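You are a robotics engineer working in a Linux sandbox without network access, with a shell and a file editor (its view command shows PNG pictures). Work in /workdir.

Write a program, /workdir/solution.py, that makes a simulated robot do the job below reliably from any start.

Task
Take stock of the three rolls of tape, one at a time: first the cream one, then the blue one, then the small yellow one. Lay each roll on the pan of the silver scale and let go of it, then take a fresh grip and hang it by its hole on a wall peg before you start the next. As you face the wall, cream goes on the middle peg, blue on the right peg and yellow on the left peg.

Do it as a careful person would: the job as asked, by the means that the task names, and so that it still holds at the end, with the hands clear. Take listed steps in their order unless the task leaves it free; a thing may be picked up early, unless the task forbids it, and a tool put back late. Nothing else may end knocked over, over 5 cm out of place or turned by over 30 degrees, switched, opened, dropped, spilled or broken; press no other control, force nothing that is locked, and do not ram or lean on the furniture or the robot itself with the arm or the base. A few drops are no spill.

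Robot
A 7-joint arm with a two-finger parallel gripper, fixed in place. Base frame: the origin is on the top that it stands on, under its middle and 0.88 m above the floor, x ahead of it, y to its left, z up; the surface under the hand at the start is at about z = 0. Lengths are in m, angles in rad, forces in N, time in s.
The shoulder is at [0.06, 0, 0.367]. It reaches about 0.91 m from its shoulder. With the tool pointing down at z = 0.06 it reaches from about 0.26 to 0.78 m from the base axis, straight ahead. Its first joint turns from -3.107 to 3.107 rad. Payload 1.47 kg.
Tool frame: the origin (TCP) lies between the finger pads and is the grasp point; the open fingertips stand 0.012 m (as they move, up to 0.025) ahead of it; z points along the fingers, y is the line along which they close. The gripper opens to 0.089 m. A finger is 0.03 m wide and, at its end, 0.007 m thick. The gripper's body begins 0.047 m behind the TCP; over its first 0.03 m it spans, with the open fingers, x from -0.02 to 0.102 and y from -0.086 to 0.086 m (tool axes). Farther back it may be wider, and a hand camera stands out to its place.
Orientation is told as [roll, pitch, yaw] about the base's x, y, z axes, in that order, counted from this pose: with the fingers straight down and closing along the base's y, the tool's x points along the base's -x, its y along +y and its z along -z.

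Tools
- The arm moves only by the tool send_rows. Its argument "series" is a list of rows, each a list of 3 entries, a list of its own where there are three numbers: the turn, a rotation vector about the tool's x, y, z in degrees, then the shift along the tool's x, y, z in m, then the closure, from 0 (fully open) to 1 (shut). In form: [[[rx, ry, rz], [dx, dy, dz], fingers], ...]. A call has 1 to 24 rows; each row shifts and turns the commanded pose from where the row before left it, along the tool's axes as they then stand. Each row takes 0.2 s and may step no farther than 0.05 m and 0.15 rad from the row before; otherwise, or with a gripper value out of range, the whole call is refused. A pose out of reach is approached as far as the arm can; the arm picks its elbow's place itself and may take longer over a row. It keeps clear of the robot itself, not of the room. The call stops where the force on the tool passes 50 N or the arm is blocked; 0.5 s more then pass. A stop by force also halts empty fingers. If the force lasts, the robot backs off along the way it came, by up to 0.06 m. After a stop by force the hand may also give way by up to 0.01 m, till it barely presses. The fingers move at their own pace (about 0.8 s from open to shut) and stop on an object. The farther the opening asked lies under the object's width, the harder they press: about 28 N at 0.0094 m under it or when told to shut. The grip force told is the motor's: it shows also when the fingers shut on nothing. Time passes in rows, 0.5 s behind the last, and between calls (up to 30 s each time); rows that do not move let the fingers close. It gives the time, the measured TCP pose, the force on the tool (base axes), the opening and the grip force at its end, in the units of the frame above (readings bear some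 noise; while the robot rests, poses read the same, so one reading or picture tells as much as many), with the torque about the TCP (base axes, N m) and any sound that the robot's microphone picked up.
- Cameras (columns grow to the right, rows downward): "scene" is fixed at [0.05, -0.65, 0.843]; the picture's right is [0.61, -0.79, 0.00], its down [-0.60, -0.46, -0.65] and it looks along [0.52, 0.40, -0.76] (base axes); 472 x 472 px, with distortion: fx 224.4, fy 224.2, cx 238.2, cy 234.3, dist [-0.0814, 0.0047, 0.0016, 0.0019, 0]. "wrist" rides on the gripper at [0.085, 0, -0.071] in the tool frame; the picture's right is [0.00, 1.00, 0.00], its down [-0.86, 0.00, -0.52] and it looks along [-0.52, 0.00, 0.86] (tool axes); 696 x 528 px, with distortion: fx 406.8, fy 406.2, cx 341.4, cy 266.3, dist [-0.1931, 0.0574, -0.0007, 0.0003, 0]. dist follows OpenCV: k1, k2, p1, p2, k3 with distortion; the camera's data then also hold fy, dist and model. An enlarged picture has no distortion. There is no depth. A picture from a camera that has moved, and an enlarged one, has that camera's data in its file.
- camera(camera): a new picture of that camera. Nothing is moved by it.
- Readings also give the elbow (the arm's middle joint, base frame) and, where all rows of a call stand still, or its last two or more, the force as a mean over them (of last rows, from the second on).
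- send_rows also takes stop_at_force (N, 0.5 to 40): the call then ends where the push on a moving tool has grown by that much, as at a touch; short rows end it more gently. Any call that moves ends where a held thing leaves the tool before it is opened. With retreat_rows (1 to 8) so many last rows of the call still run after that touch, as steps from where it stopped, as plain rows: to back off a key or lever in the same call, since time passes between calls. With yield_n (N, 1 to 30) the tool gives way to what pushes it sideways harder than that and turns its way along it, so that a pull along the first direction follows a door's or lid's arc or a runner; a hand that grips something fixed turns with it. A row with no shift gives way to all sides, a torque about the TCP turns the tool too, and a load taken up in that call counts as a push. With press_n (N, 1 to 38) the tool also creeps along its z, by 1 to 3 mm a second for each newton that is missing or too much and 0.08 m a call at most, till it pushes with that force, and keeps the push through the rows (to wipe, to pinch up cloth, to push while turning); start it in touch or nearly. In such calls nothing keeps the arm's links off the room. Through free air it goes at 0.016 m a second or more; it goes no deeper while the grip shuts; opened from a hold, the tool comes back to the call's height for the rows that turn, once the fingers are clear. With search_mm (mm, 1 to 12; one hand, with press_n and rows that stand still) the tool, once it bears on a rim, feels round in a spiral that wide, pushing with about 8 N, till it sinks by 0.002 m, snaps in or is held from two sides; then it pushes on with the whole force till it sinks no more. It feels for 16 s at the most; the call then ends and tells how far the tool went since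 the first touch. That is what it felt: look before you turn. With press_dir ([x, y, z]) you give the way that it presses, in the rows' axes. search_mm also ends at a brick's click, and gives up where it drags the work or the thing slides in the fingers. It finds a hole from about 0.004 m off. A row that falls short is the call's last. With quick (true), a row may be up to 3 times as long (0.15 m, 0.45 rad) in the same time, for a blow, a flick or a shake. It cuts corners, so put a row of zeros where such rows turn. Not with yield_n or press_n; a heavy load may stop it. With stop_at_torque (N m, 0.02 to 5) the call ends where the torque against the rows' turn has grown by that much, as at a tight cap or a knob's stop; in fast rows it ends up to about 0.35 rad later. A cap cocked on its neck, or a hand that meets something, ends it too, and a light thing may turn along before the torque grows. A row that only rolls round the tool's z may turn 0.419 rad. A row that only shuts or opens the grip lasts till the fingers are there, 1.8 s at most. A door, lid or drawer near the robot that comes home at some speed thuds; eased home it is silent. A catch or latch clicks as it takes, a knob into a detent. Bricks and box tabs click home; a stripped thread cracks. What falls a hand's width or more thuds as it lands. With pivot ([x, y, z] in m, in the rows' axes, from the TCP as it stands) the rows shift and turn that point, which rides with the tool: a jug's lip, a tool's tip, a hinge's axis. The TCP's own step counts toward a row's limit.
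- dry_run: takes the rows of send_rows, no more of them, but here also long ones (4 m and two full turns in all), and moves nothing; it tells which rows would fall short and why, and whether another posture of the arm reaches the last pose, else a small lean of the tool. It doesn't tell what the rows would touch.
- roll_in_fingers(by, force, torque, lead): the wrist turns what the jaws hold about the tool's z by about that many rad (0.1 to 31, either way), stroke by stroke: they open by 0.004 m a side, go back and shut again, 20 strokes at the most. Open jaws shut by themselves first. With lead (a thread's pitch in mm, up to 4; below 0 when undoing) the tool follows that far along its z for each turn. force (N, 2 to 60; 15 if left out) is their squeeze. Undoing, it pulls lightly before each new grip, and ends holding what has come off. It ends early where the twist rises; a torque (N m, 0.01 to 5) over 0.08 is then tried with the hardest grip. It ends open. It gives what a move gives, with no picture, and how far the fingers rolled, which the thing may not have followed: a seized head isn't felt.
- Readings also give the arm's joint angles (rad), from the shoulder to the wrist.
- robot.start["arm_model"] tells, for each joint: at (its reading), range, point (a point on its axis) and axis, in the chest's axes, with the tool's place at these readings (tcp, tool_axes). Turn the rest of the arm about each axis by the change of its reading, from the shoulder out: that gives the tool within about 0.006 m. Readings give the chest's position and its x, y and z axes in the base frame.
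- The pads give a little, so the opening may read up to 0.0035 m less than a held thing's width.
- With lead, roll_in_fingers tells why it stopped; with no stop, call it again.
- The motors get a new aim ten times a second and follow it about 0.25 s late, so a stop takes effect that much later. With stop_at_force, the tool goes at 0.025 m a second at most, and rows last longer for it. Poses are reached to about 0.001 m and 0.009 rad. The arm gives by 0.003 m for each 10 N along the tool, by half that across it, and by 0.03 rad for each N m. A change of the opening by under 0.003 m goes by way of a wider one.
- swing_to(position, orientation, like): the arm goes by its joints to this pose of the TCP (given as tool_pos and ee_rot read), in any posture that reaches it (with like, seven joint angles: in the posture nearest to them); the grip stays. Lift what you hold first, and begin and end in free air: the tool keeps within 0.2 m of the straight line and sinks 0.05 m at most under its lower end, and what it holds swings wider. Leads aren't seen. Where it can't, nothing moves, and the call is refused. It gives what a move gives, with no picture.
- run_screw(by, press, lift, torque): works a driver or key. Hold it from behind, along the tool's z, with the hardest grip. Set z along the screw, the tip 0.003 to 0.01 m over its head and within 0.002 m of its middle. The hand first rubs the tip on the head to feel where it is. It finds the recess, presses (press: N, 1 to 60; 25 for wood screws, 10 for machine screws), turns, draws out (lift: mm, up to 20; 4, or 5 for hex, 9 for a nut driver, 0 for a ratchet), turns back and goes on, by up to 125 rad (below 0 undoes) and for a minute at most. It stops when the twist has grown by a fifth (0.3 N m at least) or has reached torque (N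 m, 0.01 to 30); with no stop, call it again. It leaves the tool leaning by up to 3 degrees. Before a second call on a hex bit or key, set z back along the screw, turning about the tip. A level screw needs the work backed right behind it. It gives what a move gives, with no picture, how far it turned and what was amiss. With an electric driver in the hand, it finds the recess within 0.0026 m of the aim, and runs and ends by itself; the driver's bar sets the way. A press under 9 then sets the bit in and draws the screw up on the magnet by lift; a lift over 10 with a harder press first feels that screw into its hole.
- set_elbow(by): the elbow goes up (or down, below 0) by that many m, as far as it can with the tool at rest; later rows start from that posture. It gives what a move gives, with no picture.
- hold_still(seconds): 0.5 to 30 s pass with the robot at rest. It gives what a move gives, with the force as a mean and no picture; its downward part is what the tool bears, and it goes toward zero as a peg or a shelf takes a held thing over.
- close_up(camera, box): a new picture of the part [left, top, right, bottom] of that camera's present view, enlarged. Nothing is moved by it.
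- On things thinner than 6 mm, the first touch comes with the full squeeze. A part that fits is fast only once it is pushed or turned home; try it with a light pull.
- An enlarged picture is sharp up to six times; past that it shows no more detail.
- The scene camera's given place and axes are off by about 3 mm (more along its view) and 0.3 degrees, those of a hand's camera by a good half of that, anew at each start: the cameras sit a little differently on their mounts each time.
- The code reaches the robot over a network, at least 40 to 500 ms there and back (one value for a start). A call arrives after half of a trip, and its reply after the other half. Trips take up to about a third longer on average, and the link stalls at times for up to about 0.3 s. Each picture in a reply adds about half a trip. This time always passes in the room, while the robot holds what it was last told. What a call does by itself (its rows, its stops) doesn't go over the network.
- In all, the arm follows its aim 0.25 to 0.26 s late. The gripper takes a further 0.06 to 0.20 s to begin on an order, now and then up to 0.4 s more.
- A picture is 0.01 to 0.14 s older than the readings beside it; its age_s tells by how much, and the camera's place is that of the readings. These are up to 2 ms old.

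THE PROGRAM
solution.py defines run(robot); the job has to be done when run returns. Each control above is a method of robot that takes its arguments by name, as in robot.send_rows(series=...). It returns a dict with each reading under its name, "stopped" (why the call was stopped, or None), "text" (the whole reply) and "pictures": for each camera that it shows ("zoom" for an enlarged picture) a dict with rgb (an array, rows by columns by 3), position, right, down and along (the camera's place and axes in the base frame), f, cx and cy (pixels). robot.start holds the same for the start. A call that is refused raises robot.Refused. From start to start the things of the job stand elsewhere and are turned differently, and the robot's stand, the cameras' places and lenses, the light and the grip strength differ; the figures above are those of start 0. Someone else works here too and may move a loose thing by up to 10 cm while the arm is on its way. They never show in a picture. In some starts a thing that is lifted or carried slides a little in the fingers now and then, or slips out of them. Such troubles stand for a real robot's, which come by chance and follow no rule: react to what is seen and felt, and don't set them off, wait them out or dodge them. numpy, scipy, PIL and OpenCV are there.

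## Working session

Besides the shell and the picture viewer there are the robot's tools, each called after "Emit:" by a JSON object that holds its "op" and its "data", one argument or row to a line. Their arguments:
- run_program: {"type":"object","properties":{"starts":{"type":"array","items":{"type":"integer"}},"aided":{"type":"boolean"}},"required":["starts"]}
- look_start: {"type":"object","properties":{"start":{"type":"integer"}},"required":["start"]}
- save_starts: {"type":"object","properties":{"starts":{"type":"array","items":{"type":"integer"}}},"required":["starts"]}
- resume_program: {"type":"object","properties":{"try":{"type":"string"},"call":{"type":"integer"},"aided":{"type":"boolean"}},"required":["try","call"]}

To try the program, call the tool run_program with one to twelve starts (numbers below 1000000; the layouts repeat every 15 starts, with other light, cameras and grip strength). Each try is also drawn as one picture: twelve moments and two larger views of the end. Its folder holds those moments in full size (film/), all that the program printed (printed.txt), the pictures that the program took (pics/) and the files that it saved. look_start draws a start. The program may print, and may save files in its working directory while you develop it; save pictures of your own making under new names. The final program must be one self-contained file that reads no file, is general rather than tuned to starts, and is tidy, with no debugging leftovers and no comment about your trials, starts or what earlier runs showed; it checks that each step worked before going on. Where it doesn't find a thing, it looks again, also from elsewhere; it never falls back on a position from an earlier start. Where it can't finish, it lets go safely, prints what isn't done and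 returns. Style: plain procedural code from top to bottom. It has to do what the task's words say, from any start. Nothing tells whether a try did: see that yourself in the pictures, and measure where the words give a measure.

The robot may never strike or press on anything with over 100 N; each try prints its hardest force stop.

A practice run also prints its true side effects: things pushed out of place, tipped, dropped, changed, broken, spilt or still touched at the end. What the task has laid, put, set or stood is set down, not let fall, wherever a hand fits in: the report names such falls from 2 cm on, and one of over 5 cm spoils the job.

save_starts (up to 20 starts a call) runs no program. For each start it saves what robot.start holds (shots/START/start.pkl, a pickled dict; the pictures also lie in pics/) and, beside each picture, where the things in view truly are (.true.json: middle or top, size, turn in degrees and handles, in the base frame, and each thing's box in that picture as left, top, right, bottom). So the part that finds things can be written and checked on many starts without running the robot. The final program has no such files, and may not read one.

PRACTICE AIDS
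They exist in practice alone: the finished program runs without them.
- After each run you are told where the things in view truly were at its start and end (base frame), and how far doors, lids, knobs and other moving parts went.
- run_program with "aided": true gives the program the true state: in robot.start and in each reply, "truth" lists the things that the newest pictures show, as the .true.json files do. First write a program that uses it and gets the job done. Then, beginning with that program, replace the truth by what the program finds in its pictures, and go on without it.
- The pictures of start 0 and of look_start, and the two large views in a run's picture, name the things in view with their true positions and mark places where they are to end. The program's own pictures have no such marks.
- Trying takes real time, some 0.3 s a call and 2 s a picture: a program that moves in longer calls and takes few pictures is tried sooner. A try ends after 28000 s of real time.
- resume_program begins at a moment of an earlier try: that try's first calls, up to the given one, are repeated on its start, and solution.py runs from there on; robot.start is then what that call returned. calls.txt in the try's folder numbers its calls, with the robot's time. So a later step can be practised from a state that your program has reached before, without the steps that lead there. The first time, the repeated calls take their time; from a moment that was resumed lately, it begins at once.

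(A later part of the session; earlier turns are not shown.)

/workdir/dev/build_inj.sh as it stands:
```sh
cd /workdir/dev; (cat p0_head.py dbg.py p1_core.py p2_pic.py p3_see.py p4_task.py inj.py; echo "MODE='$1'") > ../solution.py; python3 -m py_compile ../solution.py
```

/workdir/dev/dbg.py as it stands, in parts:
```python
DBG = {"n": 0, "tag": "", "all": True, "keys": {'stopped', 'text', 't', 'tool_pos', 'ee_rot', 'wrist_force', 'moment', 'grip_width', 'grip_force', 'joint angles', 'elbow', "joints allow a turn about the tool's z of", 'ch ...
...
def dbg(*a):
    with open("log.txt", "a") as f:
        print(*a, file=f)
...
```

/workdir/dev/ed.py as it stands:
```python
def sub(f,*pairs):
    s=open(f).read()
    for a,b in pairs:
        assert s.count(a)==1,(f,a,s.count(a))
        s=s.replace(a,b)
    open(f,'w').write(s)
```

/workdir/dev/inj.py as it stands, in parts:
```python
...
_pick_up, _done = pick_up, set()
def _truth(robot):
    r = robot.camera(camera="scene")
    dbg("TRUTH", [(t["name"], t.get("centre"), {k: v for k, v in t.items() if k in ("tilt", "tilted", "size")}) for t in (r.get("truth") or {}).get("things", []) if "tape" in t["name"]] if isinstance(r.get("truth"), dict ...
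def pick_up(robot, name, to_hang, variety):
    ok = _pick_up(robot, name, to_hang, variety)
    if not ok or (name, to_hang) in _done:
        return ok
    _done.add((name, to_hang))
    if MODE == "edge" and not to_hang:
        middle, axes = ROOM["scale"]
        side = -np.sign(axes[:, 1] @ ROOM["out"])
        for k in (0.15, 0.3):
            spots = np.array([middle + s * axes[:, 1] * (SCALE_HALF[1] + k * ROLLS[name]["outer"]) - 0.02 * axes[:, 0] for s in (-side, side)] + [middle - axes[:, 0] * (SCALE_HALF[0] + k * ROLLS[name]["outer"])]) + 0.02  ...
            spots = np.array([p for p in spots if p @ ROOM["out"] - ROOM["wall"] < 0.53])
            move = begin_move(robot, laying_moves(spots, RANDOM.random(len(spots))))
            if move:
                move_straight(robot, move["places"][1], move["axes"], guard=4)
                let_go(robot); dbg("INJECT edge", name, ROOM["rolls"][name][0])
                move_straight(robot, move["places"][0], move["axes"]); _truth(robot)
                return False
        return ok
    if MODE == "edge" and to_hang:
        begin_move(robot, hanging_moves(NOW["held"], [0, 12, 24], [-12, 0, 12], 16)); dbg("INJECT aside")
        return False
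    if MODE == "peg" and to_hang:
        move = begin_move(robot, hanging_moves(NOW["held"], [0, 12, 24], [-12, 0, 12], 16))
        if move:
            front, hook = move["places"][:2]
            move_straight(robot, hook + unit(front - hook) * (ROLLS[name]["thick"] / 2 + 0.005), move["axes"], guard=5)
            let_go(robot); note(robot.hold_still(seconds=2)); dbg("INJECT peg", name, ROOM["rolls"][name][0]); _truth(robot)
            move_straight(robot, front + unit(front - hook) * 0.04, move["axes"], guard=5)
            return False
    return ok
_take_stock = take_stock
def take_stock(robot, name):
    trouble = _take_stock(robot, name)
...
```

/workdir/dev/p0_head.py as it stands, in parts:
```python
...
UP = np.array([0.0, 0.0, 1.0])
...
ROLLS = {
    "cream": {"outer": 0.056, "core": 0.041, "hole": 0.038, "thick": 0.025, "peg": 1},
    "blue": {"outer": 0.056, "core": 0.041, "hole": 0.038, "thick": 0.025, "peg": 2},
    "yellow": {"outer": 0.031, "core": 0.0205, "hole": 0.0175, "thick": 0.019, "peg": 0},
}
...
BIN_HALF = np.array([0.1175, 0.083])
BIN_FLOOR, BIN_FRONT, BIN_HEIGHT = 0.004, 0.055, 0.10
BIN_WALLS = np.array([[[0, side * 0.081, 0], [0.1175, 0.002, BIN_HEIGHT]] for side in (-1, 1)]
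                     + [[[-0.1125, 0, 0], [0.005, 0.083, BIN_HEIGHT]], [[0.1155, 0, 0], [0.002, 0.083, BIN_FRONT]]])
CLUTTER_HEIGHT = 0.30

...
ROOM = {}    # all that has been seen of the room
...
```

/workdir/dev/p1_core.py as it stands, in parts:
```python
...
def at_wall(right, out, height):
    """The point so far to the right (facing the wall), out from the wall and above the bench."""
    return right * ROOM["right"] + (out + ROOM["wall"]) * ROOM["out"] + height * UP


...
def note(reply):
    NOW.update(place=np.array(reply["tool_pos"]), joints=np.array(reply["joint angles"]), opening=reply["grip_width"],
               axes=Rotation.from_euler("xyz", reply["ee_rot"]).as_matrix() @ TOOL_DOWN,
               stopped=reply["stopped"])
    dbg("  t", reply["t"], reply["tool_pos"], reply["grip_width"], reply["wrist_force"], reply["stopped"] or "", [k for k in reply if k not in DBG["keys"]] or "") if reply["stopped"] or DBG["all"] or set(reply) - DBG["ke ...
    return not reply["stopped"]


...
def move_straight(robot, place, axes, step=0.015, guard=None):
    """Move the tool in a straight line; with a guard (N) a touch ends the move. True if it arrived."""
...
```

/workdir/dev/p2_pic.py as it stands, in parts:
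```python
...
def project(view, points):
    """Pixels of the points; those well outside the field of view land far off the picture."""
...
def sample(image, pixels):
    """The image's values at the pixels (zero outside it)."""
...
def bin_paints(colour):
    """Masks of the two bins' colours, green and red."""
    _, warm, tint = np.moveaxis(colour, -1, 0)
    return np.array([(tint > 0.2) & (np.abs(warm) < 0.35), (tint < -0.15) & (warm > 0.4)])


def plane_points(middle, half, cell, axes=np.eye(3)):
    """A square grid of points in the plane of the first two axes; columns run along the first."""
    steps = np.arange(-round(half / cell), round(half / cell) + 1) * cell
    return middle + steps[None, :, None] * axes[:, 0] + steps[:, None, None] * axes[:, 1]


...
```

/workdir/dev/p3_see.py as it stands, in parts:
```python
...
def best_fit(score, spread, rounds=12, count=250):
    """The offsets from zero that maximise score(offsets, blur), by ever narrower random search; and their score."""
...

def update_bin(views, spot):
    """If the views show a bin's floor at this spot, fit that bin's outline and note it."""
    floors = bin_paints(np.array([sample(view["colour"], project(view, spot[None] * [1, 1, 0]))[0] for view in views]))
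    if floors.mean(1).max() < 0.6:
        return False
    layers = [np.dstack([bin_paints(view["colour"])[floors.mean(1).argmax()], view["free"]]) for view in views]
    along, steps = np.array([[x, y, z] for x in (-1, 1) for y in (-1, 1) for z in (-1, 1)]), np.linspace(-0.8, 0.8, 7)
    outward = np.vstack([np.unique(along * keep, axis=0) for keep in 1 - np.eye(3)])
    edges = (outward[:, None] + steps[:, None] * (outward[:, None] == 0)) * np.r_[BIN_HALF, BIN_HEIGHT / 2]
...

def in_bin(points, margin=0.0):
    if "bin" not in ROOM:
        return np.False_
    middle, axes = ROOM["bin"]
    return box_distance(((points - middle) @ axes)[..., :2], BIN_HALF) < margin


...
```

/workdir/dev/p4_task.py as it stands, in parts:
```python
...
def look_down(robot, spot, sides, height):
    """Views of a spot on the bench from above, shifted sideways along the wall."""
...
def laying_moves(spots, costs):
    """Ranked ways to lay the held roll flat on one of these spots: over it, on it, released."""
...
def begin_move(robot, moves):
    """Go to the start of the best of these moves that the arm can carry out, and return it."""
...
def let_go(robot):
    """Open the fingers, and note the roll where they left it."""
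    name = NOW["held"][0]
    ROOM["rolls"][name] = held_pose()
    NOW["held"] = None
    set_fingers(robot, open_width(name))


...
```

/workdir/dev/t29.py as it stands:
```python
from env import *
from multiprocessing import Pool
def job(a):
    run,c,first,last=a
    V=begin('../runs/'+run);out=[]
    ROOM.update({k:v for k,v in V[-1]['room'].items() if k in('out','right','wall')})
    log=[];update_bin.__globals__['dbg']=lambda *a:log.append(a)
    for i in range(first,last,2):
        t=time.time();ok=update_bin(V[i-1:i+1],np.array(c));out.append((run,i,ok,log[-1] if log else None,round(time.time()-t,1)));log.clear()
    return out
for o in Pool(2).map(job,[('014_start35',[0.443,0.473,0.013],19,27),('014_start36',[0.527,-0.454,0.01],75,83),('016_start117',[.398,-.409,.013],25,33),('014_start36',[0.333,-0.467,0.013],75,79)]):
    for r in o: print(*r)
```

View /tmp/a.png

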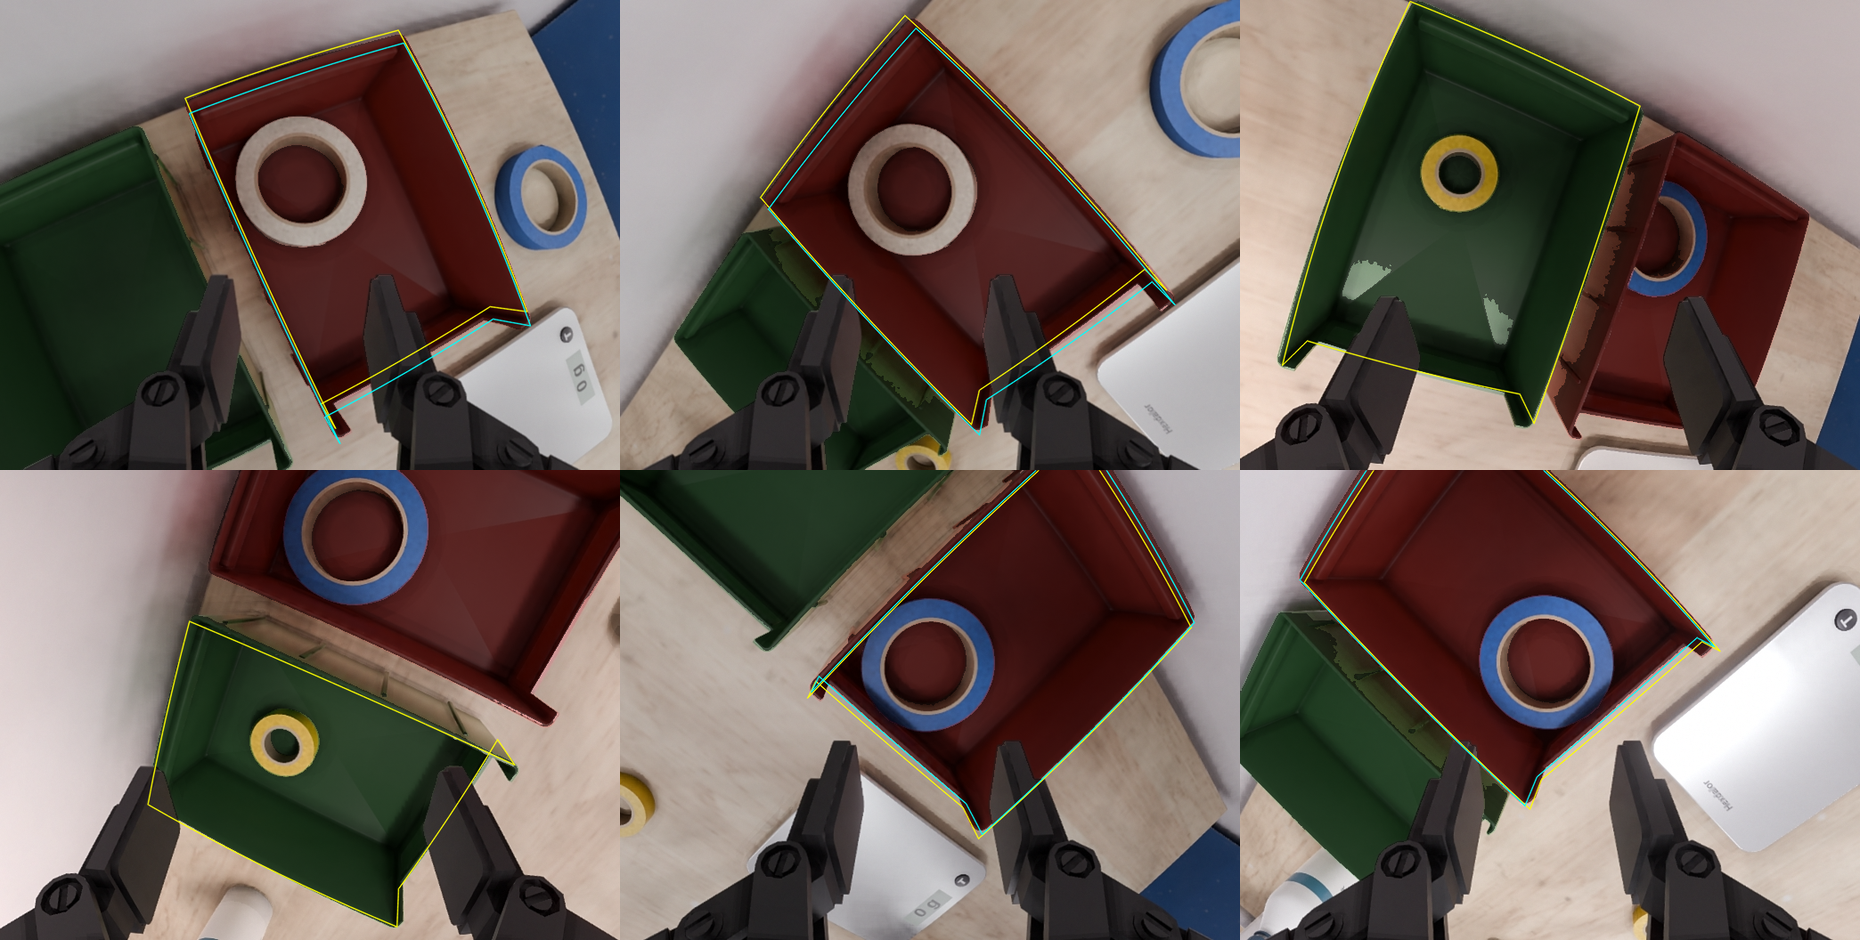

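```bash
cd /workdir/dev; python3 - <<'E'
from ed import sub
sub('p0_head.py',
('''BIN_FLOOR, BIN_FRONT, BIN_HEIGHT = 0.004, 0.055, 0.10
BIN_WALLS = np.array([[[0, side * 0.081, 0], [0.1175, 0.002, BIN_HEIGHT]] for side in (-1, 1)]
                     + [[[-0.1125, 0, 0], [0.005, 0.083, BIN_HEIGHT]], [[0.1155, 0, 0], [0.002, 0.083, BIN_FRONT]]])
''','''BIN_FLOOR, BIN_FRONT, BIN_HEIGHT = 0.004, 0.05, 0.10
BIN_WALLS = np.array([
    [[0, -0.081, 0], [0.1175, 0.002, BIN_HEIGHT]], [[0, 0.081, 0], [0.1175, 0.002, BIN_HEIGHT]],
    [[0.1155, -0.075, 0], [0.002, 0.008, BIN_HEIGHT]], [[0.1155, 0.075, 0], [0.002, 0.008, BIN_HEIGHT]],
    [[-0.1125, 0, 0], [0.005, 0.083, BIN_HEIGHT]], [[0.1155, 0, 0], [0.002, 0.083, BIN_FRONT]],
])
'''))
s=open('p3_see.py').read()
i=s.index('def update_bin');j=s.index('def in_bin')
s=s[:i]+'''def bin_edges():
    """Points on the twelve edges of a bin, in its own frame, and the way outward from each."""
    outward = np.array([way for way in itertools.product((-1, 0, 1), repeat=3) if way.count(0) == 1])[:, None]
    points = (outward + np.linspace(-0.8, 0.8, 7)[:, None] * (outward == 0) + UP) * np.r_[BIN_HALF, BIN_HEIGHT / 2]
    points[(outward[:, 0] == [1, 0, 1]).all(1), :, 2] = BIN_FRONT
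    return points.reshape(-1, 3), np.repeat(outward[:, 0], 7, axis=0)


def update_bin(views, spot):
    """If the views show a bin's floor at this spot, fit that bin's outline and note it."""
    spot = spot * [1, 1, 0]
    shares = bin_paints(np.vstack([sample(view["colour"], project(view, spot[None])) for view in views])).mean(1)
    if shares.max() < 0.5:
        return False
    layers = [np.dstack([bin_paints(view["colour"])[shares.argmax()], view["free"]]) for view in views]
    edges, outward = bin_edges()

    def poses(trials):
        angles = np.arctan2(ROOM["out"][1], ROOM["out"][0]) + trials[:, 2:]
        return spot + trials * [1, 1, 0], Rotation.from_rotvec(angles * UP).as_matrix()

    def score(trials, blur):
        middles, turns = poses(trials)
        contrasts = []
        for view, layer in zip(views, layers):
            for reach in (0.002 + 0.008 * blur, 0.006 + 0.025 * blur):
                inside, outside = (sample(layer, project(view, middles[:, None] + (
                    edges + side * reach * outward) @ turns.transpose(0, 2, 1))) for side in (-1, 1))
                seen = np.minimum(inside[..., 1], outside[..., 1]) > 0.99
                contrasts.append(((inside[..., 0] - outside[..., 0]) * seen).mean(1))
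        return np.mean(contrasts, axis=0)

    offsets, contrast = max((best_fit(score, [0.035, 0.035, 0.06]) for _ in range(3)), key=lambda fit: fit[1])
    dbg("bin", poses(offsets[None])[0].round(4), "%.1f deg" % np.degrees(offsets[2]), "%.2f" % contrast)  # DBG
    if contrast < 0.15:
        return False
    ROOM["bin"] = tuple(part[0] for part in poses(offsets[None]))
    return True


'''+s[j:]
open('p3_see.py','w').write(s)
sub('inj.py',('''    if MODE == "peg" and to_hang:
''','''    if MODE == "bin" and to_hang == (_rng.random() < 0.5) or MODE == "bin" and to_hang and name not in _done:
        if name in _done:
            return ok
        _done.add(name)
        for _ in range(4):
            middle = _bins[_rng.integers(len(_bins))]
            free = BIN_HALF - ROLLS[name]["outer"] - 0.008
            spot = middle + _rng.uniform(-1, 1) * free[0] * ROOM["out"] + _rng.uniform(-1, 1) * free[1] * ROOM["right"] + 0.128 * UP
            move = begin_move(robot, laying_moves(spot[None], [0.0]))
            if move:
                move_straight(robot, move["places"][1] - 0.02 * UP, move["axes"], guard=4)
                let_go(robot); note(robot.hold_still(seconds=2)); dbg("INJECT bin", name, ROOM["rolls"][name][0].round(3), middle.round(3)); _truth(robot)
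                move_straight(robot, move["places"][0], move["axes"])
                return False
    if MODE == "peg" and to_hang:
'''),('''_take_stock = take_stock
''','''_rng, _bins, _survey_pegs = np.random.default_rng(), [], survey_pegs
def survey_pegs(robot):
    ok = _survey_pegs(robot)
    spot = at_wall(ROOM["pegs"][0] @ ROOM["right"], 0.22, 0)
    views = look_down(robot, spot, (-0.1, 0.1), 0.6)
    grid = plane_points(spot + 0.05 * UP, 0.4, 0.005)
    paints = np.all([bin_paints(sample(v["colour"], project(v, grid))) for v in views], 0)
    for paint in paints:
        if paint.sum() > 200 and update_bin(views, grid[paint].mean(0)):
            _bins.append(ROOM.pop("bin")[0])
    return ok
_take_stock = take_stock
'''))
E
python3 t29.py | cut -c1-110; sh build_inj.sh bin
```

```text
014_start35 19 True ('bin', array([[0.4606, 0.4246, 0.    ]]), '0.0 deg', '0.37') 0.2
014_start35 21 True ('bin', array([[0.4577, 0.4242, 0.    ]]), '0.1 deg', '0.31') 0.2
014_start35 23 True ('bin', array([[0.4597, 0.4256, 0.    ]]), '0.5 deg', '0.32') 0.2
014_start35 25 True ('bin', array([[0.4594, 0.4252, 0.    ]]), '0.7 deg', '0.32') 0.2
014_start36 75 True ('bin', array([[ 0.5133, -0.4157,  0.    ]]), '1.9 deg', '0.27') 0.2
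014_start36 77 True ('bin', array([[ 0.513 , -0.4164,  0.    ]]), '0.7 deg', '0.41') 0.2
014_start36 79 True ('bin', array([[ 0.5105, -0.417 ,  0.    ]]), '-0.4 deg', '0.40') 0.2
014_start36 81 True ('bin', array([[ 0.5117, -0.4171,  0.    ]]), '-0.6 deg', '0.45') 0.2
016_start117 25 True ('bin', array([[ 0.3827, -0.4663,  0.    ]]), '-0.1 deg', '0.42') 0.3
016_start117 27 True ('bin', array([[ 0.3791, -0.4623,  0.    ]]), '-0.0 deg', '0.32') 0.2
016_start117 29 True ('bin', array([[ 0.3791, -0.4653,  0.    ]]), '0.4 deg', '0.30') 0.3
016_start117 31 True ('bin', array([[ 0.3808, -0.4658,  0.    ]]), '1.6 deg', '0.30') 0.3
014_start36 75 True ('bin', array([[ 0.3145, -0.4165,  0.    ]]), '-0.1 deg', '0.23') 0.2
014_start36 77 True ('bin', array([[ 0.3144, -0.4153,  0.    ]]), '1.9 deg', '0.17') 0.2
```

Emit:
{"op": "run_program", "data": {
  "starts": [41,42,43,44,45,46,47,50],
  "aided": true
}}

```text
start 41: the program ran to its end; ended at 546 s after 383 calls; force stops 0; side effects: none; picture: runs/017_start41/film.png
truly, at the start (base frame, m): masking tape middle [0.453, -0.194, 0.013], turned 171.0 degrees; parts scale pan top [0.248, -0.193, 0.018], turned -90.0 degrees; middle wall peg top [0.2, -0.53, 0.443], turned 180.0 degrees; masking tape middle [0.014, -0.21, 0.013], turned 35.0 degrees; right wall peg top [0.0, -0.53, 0.443], turned 180.0 degrees; insulating tape middle [0.485, -0.051, 0.01], turned -128.0 degrees; left wall peg top [0.4, -0.53, 0.443], turned 180.0 degrees
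truly, at the end (base frame, m): masking tape middle [0.2, -0.528, 0.406], turned 169.0 degrees; parts scale pan top [0.248, -0.193, 0.018], turned -90.0 degrees; middle wall peg top [0.2, -0.53, 0.443], turned 180.0 degrees; masking tape middle [0.0, -0.53, 0.405], turned -12.0 degrees; right wall peg top [0.0, -0.53, 0.443], turned 180.0 degrees; insulating tape middle [0.318, -0.376, 0.014], turned -171.0 degrees; left wall peg top [0.4, -0.53, 0.443], turned 180.0 degrees; red reject bin middle [0.328, -0.448, 0.05], turned -180.0 degrees
truly, parts that move: right side bench drawer slides from 0 (shut) to 465 (open) mm: 0 at the start, 0 to 0 on the way, 0 at the end; parts scale tare button slides from 0 (shut) to 2 (open) mm: -0 at the start, -0 to -0 on the way, -0 at the end; spray bottle trigger turns from 0 (shut) to 20 (open) degrees: -0 at the start, -0 to -0 on the way, -0 at the end
practice: yellow is neither weighed nor hung
Not done: the yellow roll is not seen on its peg.

start 42: the program ran to its end; ended at 500 s after 311 calls; force stops 0; side effects: none; picture: runs/017_start42/film.png
truly, at the start (base frame, m): masking tape middle [0.46, -0.252, 0.013], turned -90.0 degrees; parts scale pan top [0.298, -0.212, 0.018], turned -90.0 degrees; middle wall peg top [0.25, -0.53, 0.443], turned 180.0 degrees; masking tape middle [0.135, -0.488, 0.013], turned 102.0 degrees; right wall peg top [0.05, -0.53, 0.443], turned 180.0 degrees; insulating tape middle [0.521, -0.104, 0.01], turned 37.0 degrees; left wall peg top [0.45, -0.53, 0.443], turned 180.0 degrees
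truly, at the end (base frame, m): masking tape middle [0.25, -0.516, 0.405], turned -11.0 degrees; parts scale pan top [0.298, -0.212, 0.018], turned -90.0 degrees; middle wall peg top [0.25, -0.53, 0.443], turned 180.0 degrees; masking tape middle [0.049, -0.531, 0.405], turned 12.0 degrees; right wall peg top [0.05, -0.53, 0.443], turned 180.0 degrees; insulating tape middle [0.449, -0.518, 0.426], turned 165.0 degrees; left wall peg top [0.45, -0.53, 0.443], turned 180.0 degrees
truly, parts that move: right side bench drawer slides from 0 (shut) to 465 (open) mm: 0 at the start, 0 to 0 on the way, 0 at the end; parts scale tare button slides from 0 (shut) to 2 (open) mm: -0 at the start, -0 to -0 on the way, -0 at the end; spray bottle trigger turns from 0 (shut) to 20 (open) degrees: -0 at the start, -0 to -0 on the way, -0 at the end

start 43: the program ran to its end; ended at 449 s after 301 calls; force stops 0; side effects: none; picture: runs/017_start43/film.png
truly, at the start (base frame, m): masking tape middle [0.522, -0.015, 0.013], turned -96.0 degrees; parts scale pan top [0.298, 0.032, 0.018], turned -90.0 degrees; middle wall peg top [0.25, -0.53, 0.443], turned 180.0 degrees; masking tape middle [0.129, -0.181, 0.013], turned -20.0 degrees; right wall peg top [0.05, -0.53, 0.443], turned 180.0 degrees; insulating tape middle [0.694, 0.011, 0.01], turned 5.0 degrees; left wall peg top [0.45, -0.53, 0.443], turned 180.0 degrees
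truly, at the end (base frame, m): masking tape middle [0.25, -0.529, 0.405], turned -12.0 degrees; parts scale pan top [0.298, 0.032, 0.018], turned -90.0 degrees; middle wall peg top [0.25, -0.53, 0.443], turned 180.0 degrees; masking tape middle [0.05, -0.532, 0.405], turned -168.0 degrees; right wall peg top [0.05, -0.53, 0.443], turned 180.0 degrees; insulating tape middle [0.45, -0.517, 0.427], turned -170.0 degrees; left wall peg top [0.45, -0.53, 0.443], turned 180.0 degrees
truly, parts that move: right side bench drawer slides from 0 (shut) to 465 (open) mm: 0 at the start, 0 to 0 on the way, 0 at the end; parts scale tare button slides from 0 (shut) to 2 (open) mm: -0 at the start, -0 to -0 on the way, -0 at the end

start 44: the program ran to its end; ended at 430 s after 284 calls; force stops 0; side effects: none; picture: runs/017_start44/film.png
truly, at the start (base frame, m): masking tape middle [0.475, -0.04, 0.013], turned 175.0 degrees; parts scale pan top [0.298, -0.043, 0.018], turned -90.0 degrees; middle wall peg top [0.25, -0.53, 0.443], turned 180.0 degrees; masking tape middle [0.073, -0.295, 0.013], turned 146.0 degrees; right wall peg top [0.05, -0.53, 0.443], turned 180.0 degrees; insulating tape middle [0.604, -0.017, 0.01], turned -2.0 degrees; left wall peg top [0.45, -0.53, 0.443], turned 180.0 degrees
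truly, at the end (base frame, m): masking tape middle [0.25, -0.514, 0.406], turned -13.0 degrees; parts scale pan top [0.298, -0.043, 0.018], turned -90.0 degrees; middle wall peg top [0.25, -0.53, 0.443], turned 180.0 degrees; masking tape middle [0.05, -0.515, 0.405], turned 179.0 degrees; right wall peg top [0.05, -0.53, 0.443], turned 180.0 degrees; insulating tape middle [0.449, -0.517, 0.426], turned 0.0 degrees; left wall peg top [0.45, -0.53, 0.443], turned 180.0 degrees
truly, parts that move: right side bench drawer slides from 0 (shut) to 465 (open) mm: 0 at the start, 0 to 0 on the way, 0 at the end; parts scale tare button slides from 0 (shut) to 2 (open) mm: -0 at the start, -0 to -0 on the way, -0 at the end; spray bottle trigger turns from 0 (shut) to 20 (open) degrees: -0 at the start, -0 to -0 on the way, -0 at the end

start 45: the program ran to its end; ended at 548 s after 374 calls; force stops 0; side effects: none; picture: runs/017_start45/film.png
truly, at the start (base frame, m): masking tape middle [0.188, -0.259, 0.013], turned 6.0 degrees; parts scale pan top [0.16, -0.443, 0.018], turned 0.0 degrees; middle wall peg top [0.53, -0.45, 0.443], turned -90.0 degrees; masking tape middle [0.128, -0.744, 0.013], turned -142.0 degrees; right wall peg top [0.53, -0.65, 0.443], turned -90.0 degrees; insulating tape middle [0.019, -0.202, 0.01], turned 47.0 degrees; left wall peg top [0.53, -0.25, 0.443], turned -90.0 degrees
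truly, at the end (base frame, m): masking tape middle [0.517, -0.45, 0.405], turned -78.0 degrees; parts scale pan top [0.16, -0.443, 0.018], turned 0.0 degrees; middle wall peg top [0.53, -0.45, 0.443], turned -90.0 degrees; masking tape middle [0.532, -0.65, 0.405], turned -94.0 degrees; right wall peg top [0.53, -0.65, 0.443], turned -90.0 degrees; insulating tape middle [0.519, -0.25, 0.426], turned -100.0 degrees; left wall peg top [0.53, -0.25, 0.443], turned -90.0 degrees; red reject bin middle [0.414, -0.361, 0.05], turned -90.0 degrees
truly, parts that move: parts scale tare button slides from 0 (shut) to 2 (open) mm: -0 at the start, -0 to -0 on the way, -0 at the end

start 46: the program ran to its end; ended at 486 s after 292 calls; force stops 0; side effects: none; picture: runs/017_start46/film.png
truly, at the start (base frame, m): masking tape middle [0.216, 0.076, 0.013], turned 136.0 degrees; parts scale pan top [0.453, 0.16, 0.018], turned 90.0 degrees; middle wall peg top [0.45, 0.53, 0.443], turned 0.0 degrees; masking tape middle [0.697, 0.171, 0.013], turned 162.0 degrees; right wall peg top [0.65, 0.53, 0.443], turned 0.0 degrees; insulating tape middle [0.189, 0.206, 0.01], turned -98.0 degrees; left wall peg top [0.25, 0.53, 0.443], turned 0.0 degrees
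truly, at the end (base frame, m): masking tape middle [0.449, 0.529, 0.406], turned -11.0 degrees; parts scale pan top [0.453, 0.16, 0.018], turned 90.0 degrees; middle wall peg top [0.45, 0.53, 0.443], turned 0.0 degrees; masking tape middle [0.649, 0.516, 0.405], turned 0.0 degrees; right wall peg top [0.65, 0.53, 0.443], turned 0.0 degrees; insulating tape middle [0.25, 0.516, 0.426], turned -1.0 degrees; left wall peg top [0.25, 0.53, 0.443], turned 0.0 degrees; red reject bin middle [0.37, 0.415, 0.05], turned 0.0 degrees
truly, parts that move: spray bottle trigger turns from 0 (shut) to 20 (open) degrees: -0 at the start, -0 to -0 on the way, -0 at the end; parts scale tare button slides from 0 (shut) to 2 (open) mm: -0 at the start, -0 to -0 on the way, -0 at the end; right side bench drawer slides from 0 (shut) to 465 (open) mm: 0 at the start, 0 to 0 on the way, 0 at the end

start 47: the program ran to its end; ended at 622 s after 371 calls; force stops 0; side effects: none; picture: runs/017_start47/film.png
truly, at the start (base frame, m): masking tape middle [0.448, -0.23, 0.013], turned 171.0 degrees; parts scale pan top [0.248, -0.213, 0.018], turned -90.0 degrees; middle wall peg top [0.2, -0.53, 0.443], turned -180.0 degrees; masking tape middle [0.104, -0.443, 0.013], turned 36.0 degrees; right wall peg top [0.0, -0.53, 0.443], turned -180.0 degrees; insulating tape middle [0.6, -0.217, 0.01], turned 53.0 degrees; left wall peg top [0.4, -0.53, 0.443], turned -180.0 degrees
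truly, at the end (base frame, m): masking tape middle [0.2, -0.514, 0.405], turned -6.0 degrees; parts scale pan top [0.248, -0.213, 0.018], turned -90.0 degrees; middle wall peg top [0.2, -0.53, 0.443], turned -180.0 degrees; masking tape middle [0.0, -0.527, 0.406], turned 180.0 degrees; right wall peg top [0.0, -0.53, 0.443], turned -180.0 degrees; insulating tape middle [0.487, -0.39, 0.014], turned 12.0 degrees; left wall peg top [0.4, -0.53, 0.443], turned -180.0 degrees
truly, parts that move: parts scale tare button slides from 0 (shut) to 2 (open) mm: -0 at the start, -0 to -0 on the way, -0 at the end; right side bench drawer slides from 0 (shut) to 465 (open) mm: 0 at the start, 0 to 0 on the way, 0 at the end
practice: yellow is weighed but not on its peg
Not done: the yellow roll is not seen on its peg.

start 50: the program ran to its end; ended at 482 s after 343 calls; force stops 0; side effects: none; picture: runs/017_start50/film.png
truly, at the start (base frame, m): masking tape middle [0.379, 0.2, 0.013], turned 90.0 degrees; parts scale pan top [0.541, 0.16, 0.018], turned 90.0 degrees; middle wall peg top [0.45, 0.53, 0.443], turned 0.0 degrees; masking tape middle [0.686, 0.36, 0.013], turned 161.0 degrees; right wall peg top [0.65, 0.53, 0.443], turned 0.0 degrees; insulating tape middle [0.231, 0.248, 0.01], turned 86.0 degrees; left wall peg top [0.25, 0.53, 0.443], turned 0.0 degrees
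truly, at the end (base frame, m): masking tape middle [0.45, 0.516, 0.406], turned 0.0 degrees; parts scale pan top [0.541, 0.16, 0.018], turned 90.0 degrees; middle wall peg top [0.45, 0.53, 0.443], turned 0.0 degrees; masking tape middle [0.649, 0.516, 0.406], turned 170.0 degrees; right wall peg top [0.65, 0.53, 0.443], turned 0.0 degrees; insulating tape middle [0.43, 0.347, 0.014], turned 70.0 degrees; left wall peg top [0.25, 0.53, 0.443], turned 0.0 degrees; red reject bin middle [0.459, 0.415, 0.05], turned 0.0 degrees; green pass bin middle [0.259, 0.415, 0.05], turned 0.0 degrees
truly, parts that move: parts scale tare button slides from 0 (shut) to 2 (open) mm: -0 at the start, -0 to -0 on the way, -0 at the end; right side bench drawer slides from 0 (shut) to 465 (open) mm: 0 at the start, 0 to 0 on the way, 0 at the end
practice: yellow is neither weighed nor hung
Not done: the yellow roll is not seen on its peg.
```

```bash
cd /workdir; for s in 41 42 43 44 45 46 47 50; do echo "== $s"; grep -E '^(INJECT|BAD|SLIPPED|PUT|HANG|no move|no room|search|ROWS)' runs/017_start$s/log.txt | cut -c1-70 | uniq -c; done; grep -h 'stopped in' runs/017_*/log.txt | grep -v 'left the tool' | wc -l; grep -h ^lowered runs/017_*/log.txt | wc -l
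```

```text
== 41
      1 INJECT bin cream [ 0.332 -0.427  0.123] [ 0.327 -0.448  0.   ]
      1 BAD GRIP 0.0202
      1 INJECT bin blue [ 0.313 -0.429  0.12 ] [ 0.327 -0.448  0.   ]
      1 INJECT bin yellow [ 0.319 -0.373  0.116] [ 0.327 -0.448  0.   ]
     13 no move of 0
== 42
      1 BAD GRIP 0.0045
      1 INJECT bin cream [ 0.372 -0.467  0.121] [ 0.378 -0.465  0.   ]
      1 SLIPPED cream [ 0.366 -0.455  0.15 ]
      1 INJECT bin blue [ 0.394 -0.486  0.121] [ 0.378 -0.465  0.   ]
      2 no move of 0
      1 SLIPPED yellow [ 0.34  -0.472  0.208]
== 43
      1 INJECT bin cream [ 0.375 -0.197  0.12 ] [ 0.381 -0.222  0.   ]
      1 BAD GRIP 0.0042
      1 INJECT bin blue [ 0.587 -0.196  0.121] [ 0.583 -0.224  0.   ]
      1 INJECT bin yellow [ 0.564 -0.157  0.118] [ 0.583 -0.224  0.   ]
== 44
      1 INJECT bin cream [ 0.585 -0.261  0.12 ] [ 0.578 -0.302  0.   ]
      1 INJECT bin blue [ 0.595 -0.312  0.12 ] [ 0.578 -0.302  0.   ]
      1 INJECT bin yellow [ 0.568 -0.338  0.117] [ 0.578 -0.302  0.   ]
== 45
      1 INJECT bin cream [ 0.362 -0.343  0.121] [ 0.412 -0.361  0.   ]
      1 search cream (array([ 0.35028077, -0.34411471,  0.0125    ]), array([0
      1 search cream (array([ 0.33789516, -0.33996346,  0.0125    ]), array([0
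      1 search cream (array([0.4263639 , 0.11919358, 0.0125    ]), array([0., 
      1 search cream (array([ 0.18186919, -0.53827117,  0.0305    ]), array([0
      1 search cream (array([ 0.34859925, -0.34532406,  0.0125    ]), array([0
      1 BAD GRIP 0.0197
      1 search cream (array([ 0.3446893 , -0.34773683,  0.0125    ]), array([0
      1 no move of 0
      1 PUT ASIDE [ 0.345 -0.535  0.021]
      1 INJECT bin blue [ 0.412 -0.178  0.121] [ 0.411 -0.16   0.   ]
      1 INJECT bin yellow [ 0.364 -0.18   0.118] [ 0.411 -0.16   0.   ]
== 46
      1 INJECT bin cream [0.363 0.44  0.12 ] [0.369 0.417 0.   ]
      1 INJECT bin blue [0.164 0.421 0.12 ] [0.168 0.413 0.   ]
      1 INJECT bin yellow [0.345 0.422 0.118] [0.369 0.417 0.   ]
== 47
      1 INJECT bin cream [ 0.32  -0.478  0.12 ] [ 0.33  -0.466  0.   ]
      1 BAD GRIP 0.0187
      1 INJECT bin blue [ 0.53  -0.462  0.12 ] [ 0.53  -0.466  0.   ]
      1 no move of 0
      1 INJECT bin yellow [ 0.486 -0.39   0.117] [ 0.53  -0.466  0.   ]
     12 no move of 0
== 50
      1 INJECT bin cream [0.269 0.407 0.121] [0.259 0.412 0.   ]
      1 BAD GRIP 0.021
      1 INJECT bin blue [0.473 0.363 0.12 ] [0.46  0.412 0.   ]
      1 INJECT bin yellow [0.428 0.347 0.117] [0.46  0.412 0.   ]
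     13 no move of 0
89
44
```

```bash
cd /workdir/dev; ls; cat final.sh build.sh build_inj.sh; wc -l p*.py
```

```text
build.sh
build_inj.sh
dbg.py
ed.py
env.py
ex1.py
ex2.py
final.sh
inj.py
kin0.py
lint.py
log.txt
p0_head.py
p1_core.py
p2_pic.py
p3_see.py
p4_task.py
rep.py
show.py
t1.py
t10.py
t11.py
t12.py
t13.py
t14.py
t15.py
t16.py
t17.py
t18.py
t19.py
t2.py
t20.py
t21.py
t22.py
t23.py
t24.py
t25.py
t26.py
t27.py
t28.py
t29.py
t3.py
t30.py
t4.py
t5.py
t6.py
t7.py
t8.py
t9.py
u.py
v1.py
v2.py
v3.py
cd /workdir/dev; cat p0_head.py p1_core.py p2_pic.py p3_see.py p4_task.py | grep -v '# DBG' > ${1:-../solution.py}; python3 lint.py ${1:-../solution.py}
cd /workdir/dev; cat p0_head.py dbg.py p1_core.py p2_pic.py p3_see.py p4_task.py > ../solution.py; python3 -m py_compile ../solution.py
cd /workdir/dev; (cat p0_head.py dbg.py p1_core.py p2_pic.py p3_see.py p4_task.py inj.py; echo "MODE='$1'") > ../solution.py; python3 -m py_compile ../solution.py
   65 p0_head.py
  369 p1_core.py
  189 p2_pic.py
  389 p3_see.py
  498 p4_task.py
 1510 total
```

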